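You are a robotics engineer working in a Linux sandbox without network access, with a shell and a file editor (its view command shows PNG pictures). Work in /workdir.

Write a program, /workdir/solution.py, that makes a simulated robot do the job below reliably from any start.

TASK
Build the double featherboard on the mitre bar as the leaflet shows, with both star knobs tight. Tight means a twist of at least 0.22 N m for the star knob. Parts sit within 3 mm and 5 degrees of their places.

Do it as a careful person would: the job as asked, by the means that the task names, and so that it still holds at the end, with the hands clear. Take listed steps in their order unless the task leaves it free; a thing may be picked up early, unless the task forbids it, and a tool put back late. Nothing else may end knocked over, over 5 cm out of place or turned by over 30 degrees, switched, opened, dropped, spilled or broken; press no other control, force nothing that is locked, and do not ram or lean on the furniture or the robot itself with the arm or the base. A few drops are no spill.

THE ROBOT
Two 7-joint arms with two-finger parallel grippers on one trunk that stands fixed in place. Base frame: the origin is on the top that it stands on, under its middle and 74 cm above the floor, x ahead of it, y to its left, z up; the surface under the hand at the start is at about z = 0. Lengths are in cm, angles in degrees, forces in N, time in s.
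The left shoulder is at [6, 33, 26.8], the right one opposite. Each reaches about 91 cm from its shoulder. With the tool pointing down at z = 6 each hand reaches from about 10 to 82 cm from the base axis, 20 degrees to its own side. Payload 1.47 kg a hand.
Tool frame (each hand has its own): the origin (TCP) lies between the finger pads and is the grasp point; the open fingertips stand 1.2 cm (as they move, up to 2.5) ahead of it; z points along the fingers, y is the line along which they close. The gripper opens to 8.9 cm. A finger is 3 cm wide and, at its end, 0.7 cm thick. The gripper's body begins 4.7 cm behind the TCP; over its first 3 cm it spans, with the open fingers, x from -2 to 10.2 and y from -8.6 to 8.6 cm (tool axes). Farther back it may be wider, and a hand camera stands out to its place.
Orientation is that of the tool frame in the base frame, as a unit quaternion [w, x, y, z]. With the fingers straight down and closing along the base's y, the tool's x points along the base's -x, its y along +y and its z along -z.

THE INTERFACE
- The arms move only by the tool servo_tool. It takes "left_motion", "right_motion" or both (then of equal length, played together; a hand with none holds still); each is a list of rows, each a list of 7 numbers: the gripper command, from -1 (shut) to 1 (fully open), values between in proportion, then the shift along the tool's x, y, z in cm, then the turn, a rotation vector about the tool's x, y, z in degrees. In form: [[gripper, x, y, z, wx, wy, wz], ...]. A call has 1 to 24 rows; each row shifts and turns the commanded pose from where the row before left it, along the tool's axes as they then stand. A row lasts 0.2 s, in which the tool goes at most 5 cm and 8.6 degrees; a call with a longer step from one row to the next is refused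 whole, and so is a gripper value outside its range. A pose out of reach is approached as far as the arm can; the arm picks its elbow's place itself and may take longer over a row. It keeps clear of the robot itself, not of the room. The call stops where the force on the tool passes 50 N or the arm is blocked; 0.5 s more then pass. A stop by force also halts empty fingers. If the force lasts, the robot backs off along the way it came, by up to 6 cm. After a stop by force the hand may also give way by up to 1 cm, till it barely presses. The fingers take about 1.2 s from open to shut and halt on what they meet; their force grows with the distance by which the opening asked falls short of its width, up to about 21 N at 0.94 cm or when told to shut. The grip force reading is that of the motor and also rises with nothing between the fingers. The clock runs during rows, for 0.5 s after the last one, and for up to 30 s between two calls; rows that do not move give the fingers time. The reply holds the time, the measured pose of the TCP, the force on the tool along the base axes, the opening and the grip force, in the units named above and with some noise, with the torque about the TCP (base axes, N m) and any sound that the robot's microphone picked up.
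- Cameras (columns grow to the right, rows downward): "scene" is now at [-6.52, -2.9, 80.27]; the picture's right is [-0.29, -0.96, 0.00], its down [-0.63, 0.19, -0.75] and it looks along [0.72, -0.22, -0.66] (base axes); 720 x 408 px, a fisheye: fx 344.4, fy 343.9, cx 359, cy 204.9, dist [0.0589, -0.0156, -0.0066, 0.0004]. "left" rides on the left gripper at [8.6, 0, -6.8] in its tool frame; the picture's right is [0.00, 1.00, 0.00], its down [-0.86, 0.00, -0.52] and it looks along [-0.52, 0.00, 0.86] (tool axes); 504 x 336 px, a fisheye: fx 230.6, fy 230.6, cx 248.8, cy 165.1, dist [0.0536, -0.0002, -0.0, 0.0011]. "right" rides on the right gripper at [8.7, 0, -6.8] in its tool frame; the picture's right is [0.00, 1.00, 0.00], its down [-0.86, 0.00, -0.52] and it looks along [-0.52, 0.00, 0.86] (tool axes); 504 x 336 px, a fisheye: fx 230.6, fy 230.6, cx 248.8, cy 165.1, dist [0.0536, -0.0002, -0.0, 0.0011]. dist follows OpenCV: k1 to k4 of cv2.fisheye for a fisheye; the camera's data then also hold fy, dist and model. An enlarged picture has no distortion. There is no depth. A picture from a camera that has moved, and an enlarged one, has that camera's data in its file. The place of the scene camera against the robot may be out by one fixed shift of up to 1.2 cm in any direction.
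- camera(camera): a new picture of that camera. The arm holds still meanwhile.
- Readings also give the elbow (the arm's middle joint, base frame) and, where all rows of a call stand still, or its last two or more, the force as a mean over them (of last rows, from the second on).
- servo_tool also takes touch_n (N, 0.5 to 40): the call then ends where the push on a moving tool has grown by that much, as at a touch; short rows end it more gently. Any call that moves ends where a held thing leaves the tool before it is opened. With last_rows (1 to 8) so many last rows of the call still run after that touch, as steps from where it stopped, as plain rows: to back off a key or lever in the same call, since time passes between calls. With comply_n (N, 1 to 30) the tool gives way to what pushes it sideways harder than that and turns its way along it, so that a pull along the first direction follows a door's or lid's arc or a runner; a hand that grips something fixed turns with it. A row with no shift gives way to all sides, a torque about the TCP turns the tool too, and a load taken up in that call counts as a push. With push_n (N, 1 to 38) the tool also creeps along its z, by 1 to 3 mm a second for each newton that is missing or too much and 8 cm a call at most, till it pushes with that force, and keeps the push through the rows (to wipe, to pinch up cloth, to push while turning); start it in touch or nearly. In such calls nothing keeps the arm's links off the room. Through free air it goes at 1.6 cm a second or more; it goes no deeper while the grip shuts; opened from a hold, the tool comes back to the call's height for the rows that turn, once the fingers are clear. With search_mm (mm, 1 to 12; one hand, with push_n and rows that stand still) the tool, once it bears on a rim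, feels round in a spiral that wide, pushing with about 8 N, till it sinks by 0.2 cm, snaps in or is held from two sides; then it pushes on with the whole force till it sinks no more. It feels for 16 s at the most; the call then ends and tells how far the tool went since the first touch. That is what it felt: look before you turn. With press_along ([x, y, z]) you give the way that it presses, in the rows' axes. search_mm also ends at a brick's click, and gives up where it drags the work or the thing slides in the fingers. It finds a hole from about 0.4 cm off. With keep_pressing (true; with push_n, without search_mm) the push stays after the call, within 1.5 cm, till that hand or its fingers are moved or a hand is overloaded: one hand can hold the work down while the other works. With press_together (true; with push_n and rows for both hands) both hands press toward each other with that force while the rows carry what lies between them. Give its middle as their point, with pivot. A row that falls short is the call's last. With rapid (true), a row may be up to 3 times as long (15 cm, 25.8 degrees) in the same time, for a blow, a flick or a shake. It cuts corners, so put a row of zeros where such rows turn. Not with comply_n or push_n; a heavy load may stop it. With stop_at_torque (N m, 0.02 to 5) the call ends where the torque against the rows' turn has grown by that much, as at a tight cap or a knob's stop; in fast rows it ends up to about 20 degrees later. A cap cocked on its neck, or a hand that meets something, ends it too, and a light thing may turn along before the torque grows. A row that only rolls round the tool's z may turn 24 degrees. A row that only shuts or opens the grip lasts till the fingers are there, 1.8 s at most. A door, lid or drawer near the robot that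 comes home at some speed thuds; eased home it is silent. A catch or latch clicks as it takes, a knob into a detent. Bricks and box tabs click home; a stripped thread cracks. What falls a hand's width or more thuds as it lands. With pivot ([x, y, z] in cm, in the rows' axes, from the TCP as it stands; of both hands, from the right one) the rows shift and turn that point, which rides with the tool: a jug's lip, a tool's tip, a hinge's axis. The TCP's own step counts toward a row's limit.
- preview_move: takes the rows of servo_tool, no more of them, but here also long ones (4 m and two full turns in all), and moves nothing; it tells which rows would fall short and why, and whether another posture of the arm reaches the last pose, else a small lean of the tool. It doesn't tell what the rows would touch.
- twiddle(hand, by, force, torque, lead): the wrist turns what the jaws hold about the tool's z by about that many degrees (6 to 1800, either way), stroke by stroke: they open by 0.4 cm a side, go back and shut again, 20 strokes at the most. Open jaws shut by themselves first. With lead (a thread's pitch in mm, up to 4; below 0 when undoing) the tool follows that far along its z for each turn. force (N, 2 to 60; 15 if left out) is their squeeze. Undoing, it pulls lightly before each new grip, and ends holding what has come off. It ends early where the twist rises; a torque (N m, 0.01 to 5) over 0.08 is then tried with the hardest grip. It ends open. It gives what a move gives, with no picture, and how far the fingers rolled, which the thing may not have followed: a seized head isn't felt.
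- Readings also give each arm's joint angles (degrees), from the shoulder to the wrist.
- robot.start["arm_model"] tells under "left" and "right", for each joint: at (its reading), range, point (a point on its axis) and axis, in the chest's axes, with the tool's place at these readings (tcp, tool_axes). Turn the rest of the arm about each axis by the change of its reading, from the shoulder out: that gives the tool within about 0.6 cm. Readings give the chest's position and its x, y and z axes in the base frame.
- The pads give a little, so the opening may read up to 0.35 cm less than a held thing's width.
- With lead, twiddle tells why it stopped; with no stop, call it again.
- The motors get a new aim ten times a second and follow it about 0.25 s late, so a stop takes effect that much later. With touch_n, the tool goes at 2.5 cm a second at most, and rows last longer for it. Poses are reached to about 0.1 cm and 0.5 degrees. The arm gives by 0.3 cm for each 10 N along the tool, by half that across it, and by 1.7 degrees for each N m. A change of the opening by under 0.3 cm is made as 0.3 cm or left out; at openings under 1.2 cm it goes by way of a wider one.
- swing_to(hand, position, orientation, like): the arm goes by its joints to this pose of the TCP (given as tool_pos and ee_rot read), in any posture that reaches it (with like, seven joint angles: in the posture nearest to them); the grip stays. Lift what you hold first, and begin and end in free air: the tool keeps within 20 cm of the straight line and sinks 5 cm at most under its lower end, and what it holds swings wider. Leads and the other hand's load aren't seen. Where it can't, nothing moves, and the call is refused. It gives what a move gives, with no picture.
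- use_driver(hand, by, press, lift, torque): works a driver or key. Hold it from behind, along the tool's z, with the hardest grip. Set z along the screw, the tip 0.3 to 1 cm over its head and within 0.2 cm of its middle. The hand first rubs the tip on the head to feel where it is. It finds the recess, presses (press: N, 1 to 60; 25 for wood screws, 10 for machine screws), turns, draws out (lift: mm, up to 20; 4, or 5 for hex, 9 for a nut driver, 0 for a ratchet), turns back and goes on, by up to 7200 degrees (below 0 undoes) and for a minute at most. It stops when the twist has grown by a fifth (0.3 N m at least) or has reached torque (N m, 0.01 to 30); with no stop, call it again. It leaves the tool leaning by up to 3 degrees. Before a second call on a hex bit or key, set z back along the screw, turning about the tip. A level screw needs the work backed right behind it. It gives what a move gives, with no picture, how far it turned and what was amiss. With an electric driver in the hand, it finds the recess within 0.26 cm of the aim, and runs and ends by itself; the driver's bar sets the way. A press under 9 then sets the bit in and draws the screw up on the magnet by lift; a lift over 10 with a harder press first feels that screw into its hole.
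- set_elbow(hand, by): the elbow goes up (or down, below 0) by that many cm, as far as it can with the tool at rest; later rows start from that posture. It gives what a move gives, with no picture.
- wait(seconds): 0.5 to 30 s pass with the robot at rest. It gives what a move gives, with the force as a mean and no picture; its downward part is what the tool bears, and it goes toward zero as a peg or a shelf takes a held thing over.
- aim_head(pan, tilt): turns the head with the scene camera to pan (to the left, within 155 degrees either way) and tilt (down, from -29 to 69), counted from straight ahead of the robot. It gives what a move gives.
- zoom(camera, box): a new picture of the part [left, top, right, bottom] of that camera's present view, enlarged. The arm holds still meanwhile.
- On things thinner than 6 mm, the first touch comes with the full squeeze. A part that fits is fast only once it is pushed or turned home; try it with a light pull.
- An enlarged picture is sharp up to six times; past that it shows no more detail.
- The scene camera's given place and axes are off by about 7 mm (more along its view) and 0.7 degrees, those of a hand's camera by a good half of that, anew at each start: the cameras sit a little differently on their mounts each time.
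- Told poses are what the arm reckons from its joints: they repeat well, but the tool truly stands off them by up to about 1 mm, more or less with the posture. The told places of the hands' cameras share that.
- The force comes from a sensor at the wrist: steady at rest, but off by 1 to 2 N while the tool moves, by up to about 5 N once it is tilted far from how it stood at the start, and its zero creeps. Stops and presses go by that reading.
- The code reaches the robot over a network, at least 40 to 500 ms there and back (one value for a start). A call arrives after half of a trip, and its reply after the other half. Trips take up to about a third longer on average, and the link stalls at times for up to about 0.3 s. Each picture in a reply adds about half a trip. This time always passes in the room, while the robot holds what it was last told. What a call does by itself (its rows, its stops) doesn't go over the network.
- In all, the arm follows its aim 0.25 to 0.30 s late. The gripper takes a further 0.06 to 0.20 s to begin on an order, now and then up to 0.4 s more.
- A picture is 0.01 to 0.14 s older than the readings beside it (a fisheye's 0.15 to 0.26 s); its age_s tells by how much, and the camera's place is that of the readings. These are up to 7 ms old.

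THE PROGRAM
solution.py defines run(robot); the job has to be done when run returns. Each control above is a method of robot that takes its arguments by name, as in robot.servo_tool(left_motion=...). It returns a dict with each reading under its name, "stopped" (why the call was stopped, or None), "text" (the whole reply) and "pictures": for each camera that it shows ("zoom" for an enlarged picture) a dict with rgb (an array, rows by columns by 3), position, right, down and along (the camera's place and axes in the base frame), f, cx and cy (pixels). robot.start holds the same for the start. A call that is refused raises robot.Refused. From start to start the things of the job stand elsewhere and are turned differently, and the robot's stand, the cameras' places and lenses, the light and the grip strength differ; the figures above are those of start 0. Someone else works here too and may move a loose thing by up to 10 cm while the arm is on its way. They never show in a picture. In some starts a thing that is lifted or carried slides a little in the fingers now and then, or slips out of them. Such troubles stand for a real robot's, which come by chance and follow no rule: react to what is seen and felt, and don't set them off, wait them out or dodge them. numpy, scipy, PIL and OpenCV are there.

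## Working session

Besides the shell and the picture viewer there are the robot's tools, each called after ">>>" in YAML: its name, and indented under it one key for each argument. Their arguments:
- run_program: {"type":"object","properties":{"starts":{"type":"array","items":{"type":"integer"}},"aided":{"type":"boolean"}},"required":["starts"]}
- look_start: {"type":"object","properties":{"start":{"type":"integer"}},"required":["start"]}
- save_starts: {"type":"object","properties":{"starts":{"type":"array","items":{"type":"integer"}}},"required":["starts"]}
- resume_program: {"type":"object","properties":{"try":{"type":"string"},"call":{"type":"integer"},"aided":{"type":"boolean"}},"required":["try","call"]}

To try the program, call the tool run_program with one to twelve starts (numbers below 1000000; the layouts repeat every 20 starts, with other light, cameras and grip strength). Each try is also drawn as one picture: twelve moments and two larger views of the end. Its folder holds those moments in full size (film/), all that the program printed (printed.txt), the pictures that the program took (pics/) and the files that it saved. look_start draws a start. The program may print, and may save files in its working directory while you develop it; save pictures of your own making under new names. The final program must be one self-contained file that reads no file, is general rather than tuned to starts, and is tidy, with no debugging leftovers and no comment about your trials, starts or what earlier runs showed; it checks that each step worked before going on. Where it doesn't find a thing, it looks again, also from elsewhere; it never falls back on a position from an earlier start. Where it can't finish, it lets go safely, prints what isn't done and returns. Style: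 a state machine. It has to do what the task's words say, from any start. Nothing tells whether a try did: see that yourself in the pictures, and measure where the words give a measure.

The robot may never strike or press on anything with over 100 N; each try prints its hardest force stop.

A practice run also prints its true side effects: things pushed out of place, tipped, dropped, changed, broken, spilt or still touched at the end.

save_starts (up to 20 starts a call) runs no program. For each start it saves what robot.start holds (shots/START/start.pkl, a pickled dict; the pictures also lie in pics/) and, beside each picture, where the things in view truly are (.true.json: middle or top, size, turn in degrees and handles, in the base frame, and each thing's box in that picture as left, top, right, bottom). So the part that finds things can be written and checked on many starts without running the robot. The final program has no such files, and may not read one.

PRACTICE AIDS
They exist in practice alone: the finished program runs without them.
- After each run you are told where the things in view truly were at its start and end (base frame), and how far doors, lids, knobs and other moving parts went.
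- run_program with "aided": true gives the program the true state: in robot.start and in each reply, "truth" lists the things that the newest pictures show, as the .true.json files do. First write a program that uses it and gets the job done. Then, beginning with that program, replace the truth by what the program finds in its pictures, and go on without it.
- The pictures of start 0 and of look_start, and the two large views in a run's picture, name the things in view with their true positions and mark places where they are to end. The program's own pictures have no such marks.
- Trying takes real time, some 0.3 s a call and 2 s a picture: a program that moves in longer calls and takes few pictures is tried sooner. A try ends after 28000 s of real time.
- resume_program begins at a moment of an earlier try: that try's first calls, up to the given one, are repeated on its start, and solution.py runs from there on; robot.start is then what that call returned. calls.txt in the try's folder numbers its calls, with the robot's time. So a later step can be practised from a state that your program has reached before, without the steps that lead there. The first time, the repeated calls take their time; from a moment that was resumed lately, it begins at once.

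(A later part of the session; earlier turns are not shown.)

View /workdir/runs/051_start7514/film.png

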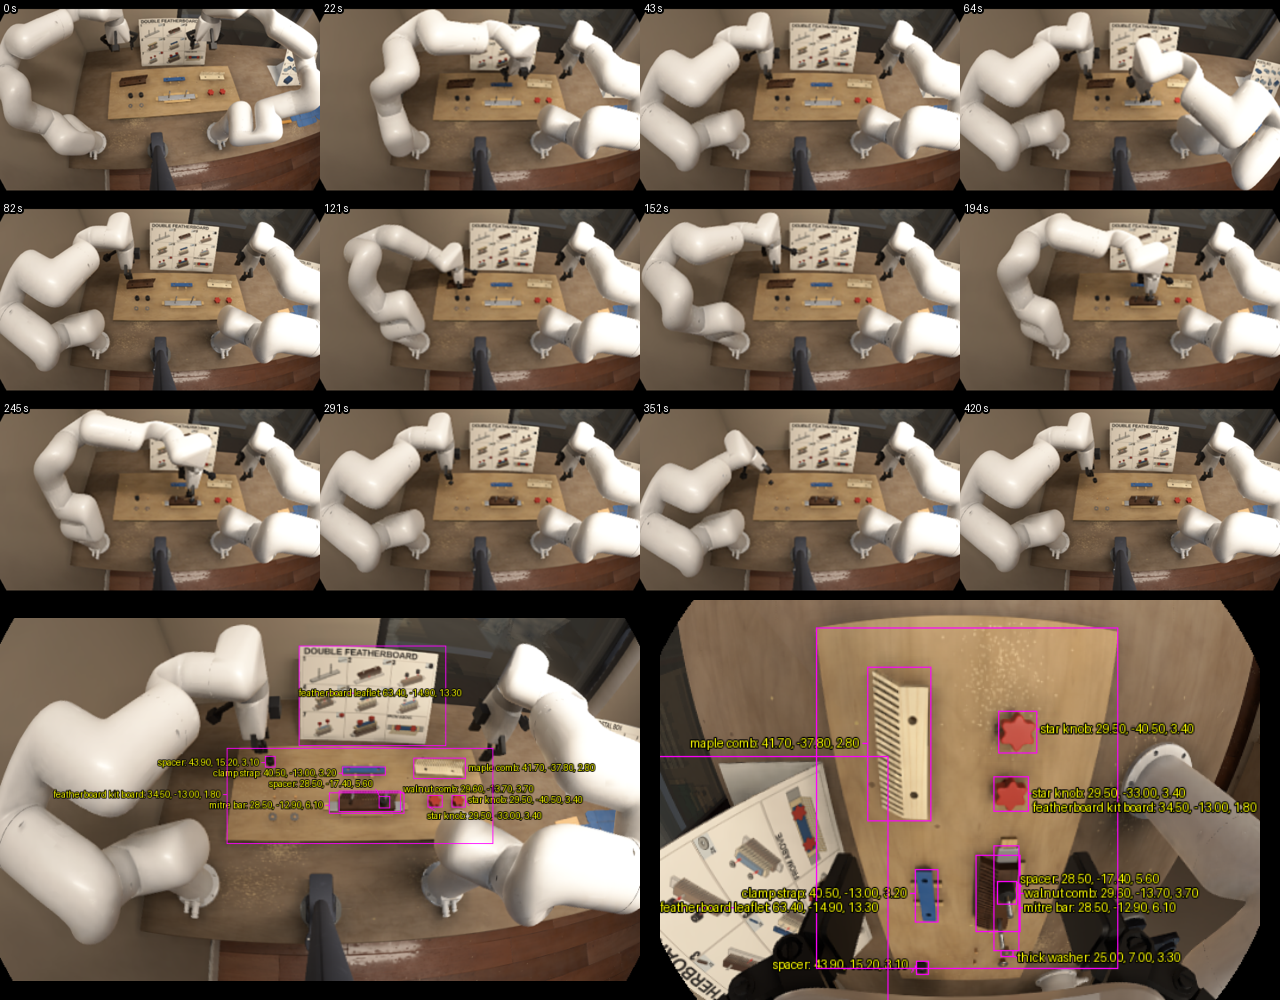

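```bash
cd /workdir; wc -l src/*.py; ls old dev
```

```text
  107 src/1_geometry.py
  252 src/2_shapes.py
  427 src/3_vision.py
  240 src/4_arm.py
  216 src/5_bench.py
  567 src/6_job.py
 1809 total
dev:
build.sh
e.py
e1.py
e2.py
e3.py
e4.py
e5.py
e6.py
e7.py
e8.py
ed.py
f.py
f_one.py
f_res.py
f_torque.py
faults.py
flib.py
fslip.py
fslip2.py
lib0.py
lib1.py
meas.py
sheet.py
show.sh
sol.py
stat.py
t_338.py
t_7409.py
t_best.py
t_cal.py
t_cal2.py
t_flat.py
t_grasp.py
t_held.py
t_ho.py
t_hung.py
t_ik.py
t_k.py
t_k2.py
t_knobv.py
t_match.py
t_near.py
t_plan.py
t_plan2.py
t_reach.py
t_ref.py
t_rigid.py
t_s.py
t_stud.py
t_tilt.py
t_tint.py
tail.py
truth.py
util.py
wall.py
washers.py

old:
5_job_old.py
solution_clean_v1.py
solution_clean_v2.py
src_before_handover
src_pushout
```

```bash
cd /workdir; cat src/1_geometry.py src/2_shapes.py
```

```text
"""Builds the double featherboard on the mitre bar, in the order of the leaflet.

Parts are found by matching their outlines in the pictures and measured by fitting
their edges. A state machine fetches each part, lowers it over the studs, screws the
knobs tight and checks every step by sight and by feel. Lengths are in cm, angles in
degrees, forces in N; a pose is a 4 x 4 matrix in the base frame unless said otherwise.
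"""
from contextlib import suppress
from dataclasses import dataclass, replace
from functools import cached_property
from itertools import product

import cv2
import numpy as np
from scipy.optimize import least_squares
from scipy.spatial.transform import Rotation

UP = np.array([0.0, 0.0, 1.0])


# ---------------------------------------------------------------- poses

def pose(position=(0, 0, 0), turn=(0, 0, 0)):
    """The pose at a position, turned by a rotation vector."""
    matrix = np.eye(4)
    matrix[:3, :3] = Rotation.from_rotvec(np.array(turn, float), degrees=True).as_matrix()
    matrix[:3, 3] = position
    return matrix


def frame(axes, position):
    """The pose whose axes are the columns of a nearly orthonormal matrix."""
    matrix = pose(position)
    matrix[:3, :3] = Rotation.from_matrix(axes).as_matrix()
    return matrix


def level(x, y, z, yaw=0.0):
    return pose((x, y, z), (0, 0, yaw))


def pointing_down(position, yaw):
    """A tool pose with the fingers down; at yaw 0 they close along the base's y."""
    return level(*position, yaw) @ pose(turn=(0, 180, 0))


def leaning(angle):
    """Leans a tool about the line along which it closes; above zero its camera rises."""
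    return pose(turn=(0, angle, 0))


def inverse(matrix):
    return np.linalg.inv(matrix)


def apply(matrix, points):
    return np.asarray(points, float) @ matrix[:3, :3].T + matrix[:3, 3]


def shifted(matrix, shift):
    return pose(shift) @ matrix


def at_height(matrix, z):
    return shifted(matrix, (0, 0, z - matrix[2, 3]))


def nudged(matrix, step):
    """The pose shifted by step[:3] and turned about its own origin by step[3:]."""
    result = pose(turn=step[3:]) @ matrix
    result[:3, 3] = matrix[:3, 3] + step[:3]
    return result


def turned_about(point, turn):
    return pose(point, turn) @ pose(np.negative(point))


def turn_of(matrix):
    return Rotation.from_matrix(matrix[:3, :3]).as_rotvec(degrees=True)


def angle_between(a, b):
    return float(np.linalg.norm(turn_of(inverse(a) @ b)))


def yaw_of(matrix):
    return np.degrees(np.arctan2(-matrix[0, 1], matrix[1, 1]))


def tilt_of(matrix):
    return np.degrees(np.arccos(np.clip(matrix[2, 2], -1, 1)))


def wrapped(angle, period=360.0):
    return (angle + period / 2) % period - period / 2


def unit(vectors):
    return vectors / np.maximum(np.linalg.norm(vectors, axis=-1, keepdims=True), 1e-9)


def apart(a, b):
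    """The level distance between the origins of two poses."""
    return float(np.hypot(*(a[:2, 3] - b[:2, 3])))


# ---------------------------------------------------------------- the kit
# A part's origin is the middle of its underside, between its holes; y runs along the
# bar and x toward the combs' teeth.

BOARD_TOP = 2.0
BAR_THICKNESS = 0.93
STUD_TOP = 8.23
STUD_TIP = BOARD_TOP + STUD_TOP
STUD_RADIUS = 0.4
STUDS = (-4.5, 4.5)


def segment(a, b, gap=0.2):
    """Points along a straight edge, each followed by the edge's direction."""
    a, b = np.array(a, float), np.array(b, float)
    count = max(1, round(np.linalg.norm(b - a) / gap))
    share = (np.arange(count)[:, None] + 0.5) / count
    return np.hstack([a + share * (b - a), np.tile(unit(b - a), (count, 1))])


def polygon(corners, z, gap=0.2):
    return np.vstack([segment((*a, z), (*b, z), gap)
                      for a, b in zip(corners, corners[1:] + corners[:1])])


def rectangle(half_x, half_y):
    return [(-half_x, -half_y), (half_x, -half_y), (half_x, half_y), (-half_x, half_y)]


def circle(radius, z, y=0.0, count=32):
    angle = np.arange(count) * 2 * np.pi / count
    cos, sin, zero = np.cos(angle), np.sin(angle), np.zeros(count)
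    return np.column_stack([radius * cos, y + radius * sin, zero + z, -sin, cos, zero])


def star_radius(angle):
    return 1.7 + 0.29 * np.cos(6 * angle)


def star(inset, z, count=96):
    """The rim of a knob's star; one of its lobes points along y."""
    angle = np.arange(count) * 2 * np.pi / count
    radius = star_radius(angle)
    points = np.column_stack([radius * np.sin(angle), radius * np.cos(angle), np.full(count, z)])
    along = unit(np.roll(points, -1, 0) - np.roll(points, 1, 0))
    return np.hstack([points - inset * np.cross(UP, along), along])


def cylinder_edges(y, radius, low, high, eye, foot=False):
    """The two flanks of an upright cylinder as seen from eye, and the near half of its foot."""
    offset = eye[:2] - (0.0, y)
    toward = np.arctan2(offset[1], offset[0])
    spread = np.arccos(min(1.0, radius / max(np.linalg.norm(offset), 1e-9)))
    edges = []
    for angle in (toward - spread, toward + spread):
        base = (radius * np.cos(angle), y + radius * np.sin(angle))
        edges.append(segment((*base, low), (*base, high), 0.12))
    if foot:
        rim = circle(radius, low, y, 48)
        edges.append(rim[(rim[:, :2] - (0.0, y)) @ unit(offset) > radius * np.cos(spread)])
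    return np.vstack(edges)


@dataclass(eq=False)
class Kind:
    """What one kind of part looks like and how it is held."""
    name: str
    height: float
    outline: list                # corners of the footprint
    top: np.ndarray              # edges that show from any side above
    face: np.ndarray             # points on the top face
    tint: tuple                  # weights on log red, green, blue: high on the part, low round it
    period: float                # turn after which it looks the same; 0 for a round part
    cylinders: tuple = ()        # y, radius, low, high and whether the foot shows
    width: float = 0.0           # between the fingers
    grip_x: float = 0.0          # middle of the grip
    grip_z: float = 0.0          # fingertips over the underside
    rests: tuple = (0.0,)        # heights over the board at which it is laid out
    stand: tuple = ()            # outlines of what it is laid out on
    tilts: tuple = (0,)          # tilts in which it may come to rest after a fall
    reversible: bool = False     # fits either way up

    def edges(self, eye):
        top = self.top
        if eye[2] < self.height and not self.long:
            top = top[(top[:, :2] @ eye[:2] > 0) & (np.hypot(top[:, 0], top[:, 1]) > 1)]
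        return np.vstack([top] + [cylinder_edges(*c[:4], eye, *c[4:]) for c in self.cylinders])

    @cached_property
    def radius(self):
        return float(np.linalg.norm(self.outline, axis=1).max())

    @property
    def long(self):
        return self.radius > 3

    @cached_property
    def hull(self):
        return np.vstack([polygon(self.outline, z, 0.4)[:, :3] for z in (0.0, self.height)])

    @cached_property
    def solid(self):
        """Points on the hull and all over the top."""
        steps = np.arange(-self.radius, self.radius, 0.5)
        top = [(x, y, self.height) for x, y in product(steps, steps) if self.covers(x, y)]
        return np.vstack([self.hull, top])

    @cached_property
    def middle(self):
        return np.array([self.grip_x, 0.0, self.height / 2])

    @cached_property
    def surround(self):
        """Points a little outside of the footprint, at the height of the top face."""
        rim = polygon(self.outline, self.face[0, 2], 0.5)
        return rim[:, :3] + 0.9 * np.cross(rim[:, 3:], UP)

    @cached_property
    def forms(self):
        """The kind itself and, for a comb, its mirror image, which is how it looks upside down."""
        if self.period < 360:
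            return [self]
        outline = [(x, -y) for x, y in self.outline[::-1]]
        return [self, replace(self, outline=outline, top=self.top * (1, -1, 1, 1, -1, 1))]

    def covers(self, x, y):
        return cv2.pointPolygonTest(np.float32(self.outline), (x, y), False) > 0

    def resembles(self, other):
        return abs(self.radius - other.radius) < 0.3

    def lowest(self, place):
        return float(apply(place, self.hull)[:, 2].min())


class Knob(Kind):
    """Its edges are rounded, so only its silhouette is crisp."""
    HUB_RADIUS, HUB_HEIGHT, FILLET = 1.0, 1.4, 0.3

    def outside(self, points):
        """About how far the points lie outside of the knob; below zero inside."""
        x, y, z = np.moveaxis(points, -1, 0)
        radius, angle = np.hypot(x, y), np.arctan2(x, y)
        side = (radius - star_radius(angle)) / np.hypot(1, np.sin(6 * angle))
        side = np.maximum(side + self.FILLET, 0)
        top = np.maximum(z - self.height + self.FILLET, 0)
        return np.minimum(np.maximum(np.hypot(side, top) - self.FILLET, self.HUB_HEIGHT - z),
                          np.maximum(radius - self.HUB_RADIUS, np.maximum(-z, z - 2.0)))

    @cached_property
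    def rims(self):
        fillet = [star(self.FILLET * (1 - np.cos(angle)), self.height - self.FILLET * (1 - np.sin(angle)))
                  for angle in np.radians((10, 35, 60, 85))]
        return np.vstack(fillet + [star(0, self.HUB_HEIGHT), circle(self.HUB_RADIUS, 0, count=48)])

    @cached_property
    def hull(self):
        return self.rims[::2, :3]

    def edges(self, eye):
        rim = star(0, 0, 384)
        facing = np.cross(rim[:, 3:], rim[:, :3] - eye)[:, 2] > 0
        flanks = [segment((x, y, self.HUB_HEIGHT), (x, y, self.height - self.FILLET), 0.15)
                  for x, y in rim[facing != np.roll(facing, 1), :2]]
        edges = np.vstack([self.rims, cylinder_edges(0, self.HUB_RADIUS, 0, self.HUB_HEIGHT, eye), *flanks])
        steps = 4.0 * np.linspace(-1, 1, 60) * np.abs(np.linspace(-1, 1, 60))
        rays = edges[:, None, :3] + steps[:, None] * unit(edges[:, :3] - eye)[:, None]
        return edges[self.outside(rays).min(1) > -0.01]


def disc(radius):
    return [tuple(point) for point in circle(radius, 0.0, count=12)[:, :2]]


def strip(half_y, xs, z):
    return np.array([(x, y, z) for x in xs for y in np.linspace(-half_y, half_y, 24)
                     if abs(abs(y) - STUDS[1]) > 0.7])


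def comb(name, tint):
    corners = [(-1.6, 8.0), (-1.6, -8.0)]
    for start in np.linspace(-8.0, 7.58, 21):
        corners += [(1.4, start), (4.0, start - 1.6), (4.0, start - 1.18), (1.4, start + 0.42)]
    teeth = polygon(corners, 1.6, 0.6)
    body = polygon([(1.4, 8.0), (-1.6, 8.0), (-1.6, -8.0), (1.4, -8.0)], 1.6, 0.12)
    top = [teeth[teeth[:, 0] > 1.39], body[body[:, 0] < 1.39]]
    top += [circle(0.465, 1.6, y, 48) for y in STUDS]
    outline = [(-1.6, -8.0), (1.4, -8.0), (4.0, -9.6), (4.0, 6.4), (1.4, 8.0), (-1.6, 8.0)]
    return Kind(name, 1.6, outline, np.vstack(top), strip(7.5, (-1.0, 0.0, 0.9), 1.6), tint, 360,
                width=5.6, grip_x=1.2, grip_z=0.15)


BAR = Kind("mitre bar", STUD_TOP, rectangle(1.5, 10.5),
           np.vstack([polygon(rectangle(1.47, 10.47), BAR_THICKNESS - 0.04, 0.25)]
                     + [circle(0.3, STUD_TOP, y) for y in STUDS]),
           strip(10.0, (-1.0, 1.0), BAR_THICKNESS), (-2.5, 0.0, 2.5), 180,
           cylinders=tuple((y, STUD_RADIUS, 1.4, STUD_TOP - 0.2) for y in STUDS))
WALNUT = comb("walnut comb", (-0.3, -1.0, -0.3))
MAPLE = comb("maple comb", (0.0, 1.0, 1.5))
STRAP = Kind("clamp strap", 0.8, rectangle(1.2, 6.5),
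             np.vstack([polygon(rectangle(1.19, 6.49), 0.8, 0.15)]
                       + [circle(0.465, 0.8, y, 40) for y in STUDS]),
             strip(6.0, (-0.7, 0.0, 0.7), 0.8), (-1.0, 0.0, 1.0), 180, width=2.4, grip_z=-0.3,
             rests=(0.8, 0.0), reversible=True,
             stand=tuple(polygon([(x, y + side) for x, y in rectangle(2.2, 0.4)], 0.0)
                         for side in (-2.6, 2.6)))
SPACER = Kind("spacer", 2.2, disc(1.3),
              np.vstack([circle(1.25, 2.2, count=64), circle(0.455, 2.2, count=40)]),
              circle(0.85, 2.2)[:, :3], (0.0, -0.8, -0.6), 0, ((0.0, 1.3, 0.05, 2.1, True),),
              width=2.6, grip_z=0.3, stand=(circle(0.35, 1.5),), tilts=(0, 90), reversible=True)
WASHER = Kind("thick washer", 0.3, disc(1.2),
              np.vstack([circle(1.15, 0.3, count=64), circle(0.445, 0.3, count=40)]),
              circle(0.8, 0.3)[:, :3], (-2.6, 0.4, 3.4), 0, ((0.0, 1.2, 0.03, 0.25, True),),
              width=2.4, grip_z=-0.4, rests=(1.2, 0.0), stand=(circle(0.7, 0.0),), tilts=(0, 25),
              reversible=True)
KNOB = Knob("star knob", 2.78, disc(2.0), star(0.03, 2.62),
            np.vstack([circle(r, 2.78, count=16)[:, :3] for r in (0.5, 1.1)]), (2.0, -2.0, 0.0), 60,
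            width=3.53, grip_z=0.7, tilts=(0, 61.5, 90, 180))


def stud_tips(covered, studs):
    """What shows of the studs over a stack of that height."""
    low = min(covered + 0.15, STUD_TOP - 0.5)
    return replace(BAR, top=np.vstack([circle(0.3, STUD_TOP, y, 48) for y in studs]),
                   cylinders=tuple((y, STUD_RADIUS - 0.01, low, STUD_TOP - 0.2) for y in studs))


@dataclass
class Step:
    """One part of the leaflet: seat is its underside over the bar's, y its place along the bar."""
    kind: Kind
    seat: float
    y: float

    @property
    def place(self):
        return pose((0, self.y, self.seat))


def leaflet_steps():
    steps, seat = [], BAR_THICKNESS
    for kind, places in ((WALNUT, (0.0,)), (SPACER, STUDS), (MAPLE, (0.0,)), (STRAP, (0.0,)),
                         (WASHER, STUDS), (KNOB, STUDS)):
        steps += [Step(kind, seat, y) for y in places]
        seat += kind.height
    return steps


# What a part may come to lie on: the table, the kit board and the long parts of the stack.
FLOORS = (0.0, BOARD_TOP, *(BOARD_TOP + s.seat + s.kind.height for s in leaflet_steps() if s.kind.long))
```

```bash
cd /workdir; cat src/4_arm.py
```

```text
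# ---------------------------------------------------------------- the arms

TRAVEL_Z = 20.0
CLEAR_Z = 15.0      # with the TCP this high, the fingers are over everything on the board
FULL_OPENING = 8.88
WRIST_LENGTH = 30.0
ELBOW_LIMIT = 26.0
JOINT_MARGINS = np.array([8, 8, 8, 5, 8, 8, 8])


class Setback(Exception):
    """A step did not work out; the state machine looks again and retries."""


def fingertips(opening):
    """How far the fingertips stand ahead of the TCP."""
    return float(np.interp(opening, (0, 2.4, 3.6, 4.4, 5.6, 7.1, 8.9),
                           (2.38, 2.47, 2.40, 2.33, 2.12, 1.80, 1.18)))


def finger_corners(tool, opening):
    return apply(tool, [(x, y * (opening / 2 + 0.7), fingertips(opening))
                        for x in (-1.5, 1.5) for y in (-1, 1)])


def hand_clearance(tool, opening, obstacles):
    """The least distance between the gripper and the points in obstacles."""
    tip, half = fingertips(opening), opening / 2
    boxes = (((-1.5, half, tip - 1.6), (1.5, half + 0.8, tip)),
             ((-1.5, half, tip - 4.0), (1.5, half + 1.8, tip - 1.6)),
             ((-1.5, half, -4.7), (1.5, half + 4.2, tip - 4.0)),
             ((-2.5, 0.0, -12.0), (2.5, 8.6, -4.7)),
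             ((-5.5, 0.0, -30.0), (5.5, 6.0, -10.0)),
             ((6.5, 0.0, -12.0), (10.4, 2.0, -4.7)))
    points = apply(inverse(tool), obstacles)
    points[:, 1] = np.abs(points[:, 1])
    gaps = [np.maximum(low - points, points - high) for low, high in boxes]
    return min(float((np.linalg.norm(np.maximum(gap, 0), axis=1) + np.minimum(gap.max(1), 0)).min())
               for gap in gaps)


class Arm:
    """One arm with its gripper and camera. aim follows the pose that it was last sent to."""

    def __init__(self, robot, side):
        self.robot, self.side = robot, side
        self.outward = 1.0 if side == "left" else -1.0
        self.reading = robot.start
        self.model = robot.start["arm_model"][side]
        self.chest = frame(np.array(robot.start["chest axes"]).T, robot.start["chest position"])
        self.lens = View(robot.start["pictures"][side])
        self.camera = inverse(self.tool) @ self.lens.told
        self.mount = np.eye(4)
        self.aim = self.tool
        self.command = 1.0
        self.still = False
        self.bumps = 0
        self.bar = None

    def value(self, name):
        return np.array(self.reading[f"{self.side}_{name}"], float)

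    @property
    def tool(self):
        w, x, y, z = self.value("ee_rot")
        return frame(Rotation.from_quat([x, y, z, w]).as_matrix(), self.value("tool_pos"))

    @property
    def opening(self):
        return float(self.value("gripper_width"))

    def holds(self, kind):
        return self.command < -0.9 and -0.4 < self.opening - kind.width < (0.6 if kind is KNOB else 0.2)

    def loaded(self):
        """Whether anything at all is between the shut fingers."""
        if self.command > -0.9:
            return False
        self.rest(3)    # ends at once if the part has just left the fingers
        self.rest(5)
        return self.opening > 0.2

    def call(self, control, **arguments):
        self.still = False
        self.reading = getattr(self.robot, control)(**arguments)
        self.bumps += "blocked" in (self.reading["stopped"] or "")
        return self.reading["stopped"]

    def servo(self, rows, **options):
        rows = [[self.command, *map(float, row)] for row in rows]
        return self.call("servo_tool", **{f"{self.side}_motion": rows}, **options)

    def rest(self, rows=2):
        self.servo(np.zeros((rows, 6)))
        self.still = True

    def jaws(self, opening):
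        command = float(np.clip(2 * opening / FULL_OPENING - 1, -1, 1))
        if command != self.command or abs(self.opening - opening) > 0.4:
            self.command = command
            self.rest(1)

    def twiddle(self, **arguments):
        stopped = self.call("twiddle", hand=self.side, **arguments)
        self.aim = self.tool
        self.command = -1.0 if self.value("finger_force") > 5 else 2 * self.opening / FULL_OPENING - 1
        return stopped

    def move(self, target, speed=15.0, **options):
        """Goes to target in a straight line; returns why it stopped short, if it did."""
        start = self.aim
        shift, turn = target[:3, 3] - start[:3, 3], turn_of(inverse(start) @ target)
        count = int(np.ceil(max(np.linalg.norm(shift) / (0.2 * speed), np.linalg.norm(turn) / 8, 1)))
        rows = [np.r_[shift @ (start @ pose(turn=turn * i / count))[:3, :3], turn] / count
                for i in range(count)]
        for first in range(0, count, 24):
            stopped = self.servo(rows[first:first + 24], **options)
            if stopped:
                share = (self.tool[:3, 3] - start[:3, 3]) @ shift / max(shift @ shift, 1e-6)
                self.aim = shifted(start, share * shift) @ pose(turn=np.clip(share, 0, 1) * turn)
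                self.follow_tool(0.0)
                return stopped
        self.aim = target
        self.follow_tool(0.0 if options else 0.25)
        return None

    def follow_tool(self, gain):
        """Keeps aim true: it follows the readings slowly, and at once if they are far off."""
        step = np.r_[self.tool[:3, 3] - self.aim[:3, 3], turn_of(self.tool @ inverse(self.aim))]
        lost = np.linalg.norm(step[:3]) > 0.6 or np.linalg.norm(step[3:]) > 2.0
        self.aim = nudged(self.aim, step * (1.0 if lost else gain))

    def go(self, target, speed=15.0):
        """A move through free air."""
        stopped = self.move(target, speed)
        if stopped or np.linalg.norm(self.tool[:3, 3] - target[:3, 3]) > 0.6:
            raise Setback(f"the {self.side} arm fell short: {stopped or 'out of reach'}")

    def way_to(self, target):
        """Poses that lead to target, about the vertical the way round that the wrist allows."""
        change = wrapped(yaw_of(target) - yaw_of(self.aim))
        if abs(self.value("joint angles")[6] + self.outward * change) > 165:
            change -= 360 * np.sign(change)
        turns = np.linspace(0, change, 2 + int(abs(change) / 170))[1:-1]
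        return [nudged(self.aim, (0, 0, 0, 0, 0, turn)) for turn in turns] + [target]

    def rise(self, z, speed=12.0):
        if self.aim[2, 3] < z - 0.1:
            self.move(at_height(self.aim, z), speed)

    def chain(self, angles):
        """The tool's pose and the elbow's position at these joint angles."""
        model, links = self.model, [self.chest]
        for point, axis, change in zip(model["point"], model["axis"], angles - np.array(model["at"])):
            links.append(links[-1] @ turned_about(point, np.multiply(axis, change)))
        return (links[7] @ frame(np.array(model["tool_axes"]).T, model["tcp"]),
                apply(links[3], model["point"][3]))

    def posture(self, target):
        """Joint angles for target with the elbow up and inboard, or None if out of reach."""
        def misses(angles):
            tool, elbow = self.chain(angles)
            return np.r_[tool[:3, 3] - target[:3, 3], turn_of(inverse(tool) @ target),
                         0.1 * max(0.0, self.outward * elbow[1] - ELBOW_LIMIT),
                         0.002 * angles[2] + 0.1 * max(0.0, angles[2] - 45)]

        reach = target[:3, 3] - apply(self.chest, self.model["point"][0])
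        bearing = -self.outward * np.degrees(np.arctan2(reach[1], reach[0]))
        roll = wrapped(bearing + self.outward * yaw_of(target) + 180)
        limits = np.array(self.model["range"]) + JOINT_MARGINS[:, None] * (1, -1)
        start = np.clip([bearing, 0, 10, 130, 0, 55, roll], limits[:, 0] + 1, limits[:, 1] - 1)
        result = least_squares(misses, start, bounds=limits.T, ftol=1e-4, max_nfev=40)
        return result.x if np.abs(result.fun[:6]).max() < 0.2 and result.x[3] > 45 else None

    def facing(self, point, opening):
        """The pose in which the hand points level toward the other, its fingertips at point."""
        return pointing_down(point, 90 * self.outward) @ leaning(90) @ pose((0, 0, -fingertips(opening)))

    def reaches(self, target):
        return all(self.posture(at) is not None for at in (target, at_height(target, TRAVEL_Z)))

    def swing(self, target):
        """Goes to target with the elbow kept inboard; in a straight line if the swing is refused."""
        angles = self.posture(target)
        if angles is None:
            raise Setback(f"the {self.side} arm does not reach there")
        x, y, z, w = Rotation.from_matrix(target[:3, :3]).as_quat()
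        try:
            stopped = self.call("swing_to", hand=self.side, position=target[:3, 3].tolist(),
                                orientation=[w, x, y, z], like=angles.tolist())
        except self.robot.Refused:
            for waypoint in self.way_to(target):
                self.go(waypoint)
            return
        self.aim = self.tool if stopped else target
        self.follow_tool(0.25)
        if stopped:
            raise Setback(f"the {self.side} arm's swing was stopped: {stopped}")

    def travel(self, target):
        """Takes the hand up, over and down to target."""
        way = np.linalg.norm(target[:3, 3] - self.aim[:3, 3])
        turn = angle_between(self.aim, target)
        if way < 6 and turn < 20 and min(target[2, 3], self.aim[2, 3]) > CLEAR_Z:
            if way > 0.3 or turn > 1:
                self.go(target)
            return
        self.rise(TRAVEL_Z)
        self.swing(at_height(target, max(TRAVEL_Z, target[2, 3])))
        if target[2, 3] < TRAVEL_Z:
            self.go(target)

    def look(self, points, margin=0.5):
        """An enlarged picture of the points and what lies within margin of them."""
        if not self.still:
            self.rest()
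        around = np.vstack([np.eye(3), -np.eye(3)]) * margin
        points = (np.asarray(points)[:, None] + around).reshape(-1, 3)
        camera = self.tool @ self.camera    # placed by the same readings that the arm moves by
        picture = self.robot.zoom(camera=self.side, box=zoom_box(self.lens, camera @ self.mount, points))
        return View({**picture["pictures"]["zoom"], "position": camera[:3, 3]}, self.mount)


class Head:
    """The scene camera."""

    def __init__(self, robot):
        self.robot = robot
        self.mount = np.eye(4)
        self.lens = None

    def turn(self, pan, tilt):
        self.robot.aim_head(pan=pan, tilt=tilt)
        self.lens = View(self.robot.camera(camera="scene")["pictures"]["scene"])

    def look(self, box):
        frame_box = zoom_box(self.lens, self.lens.told @ self.mount, box_corners(box))
        return View(self.robot.zoom(camera="scene", box=frame_box)["pictures"]["zoom"], self.mount)
```

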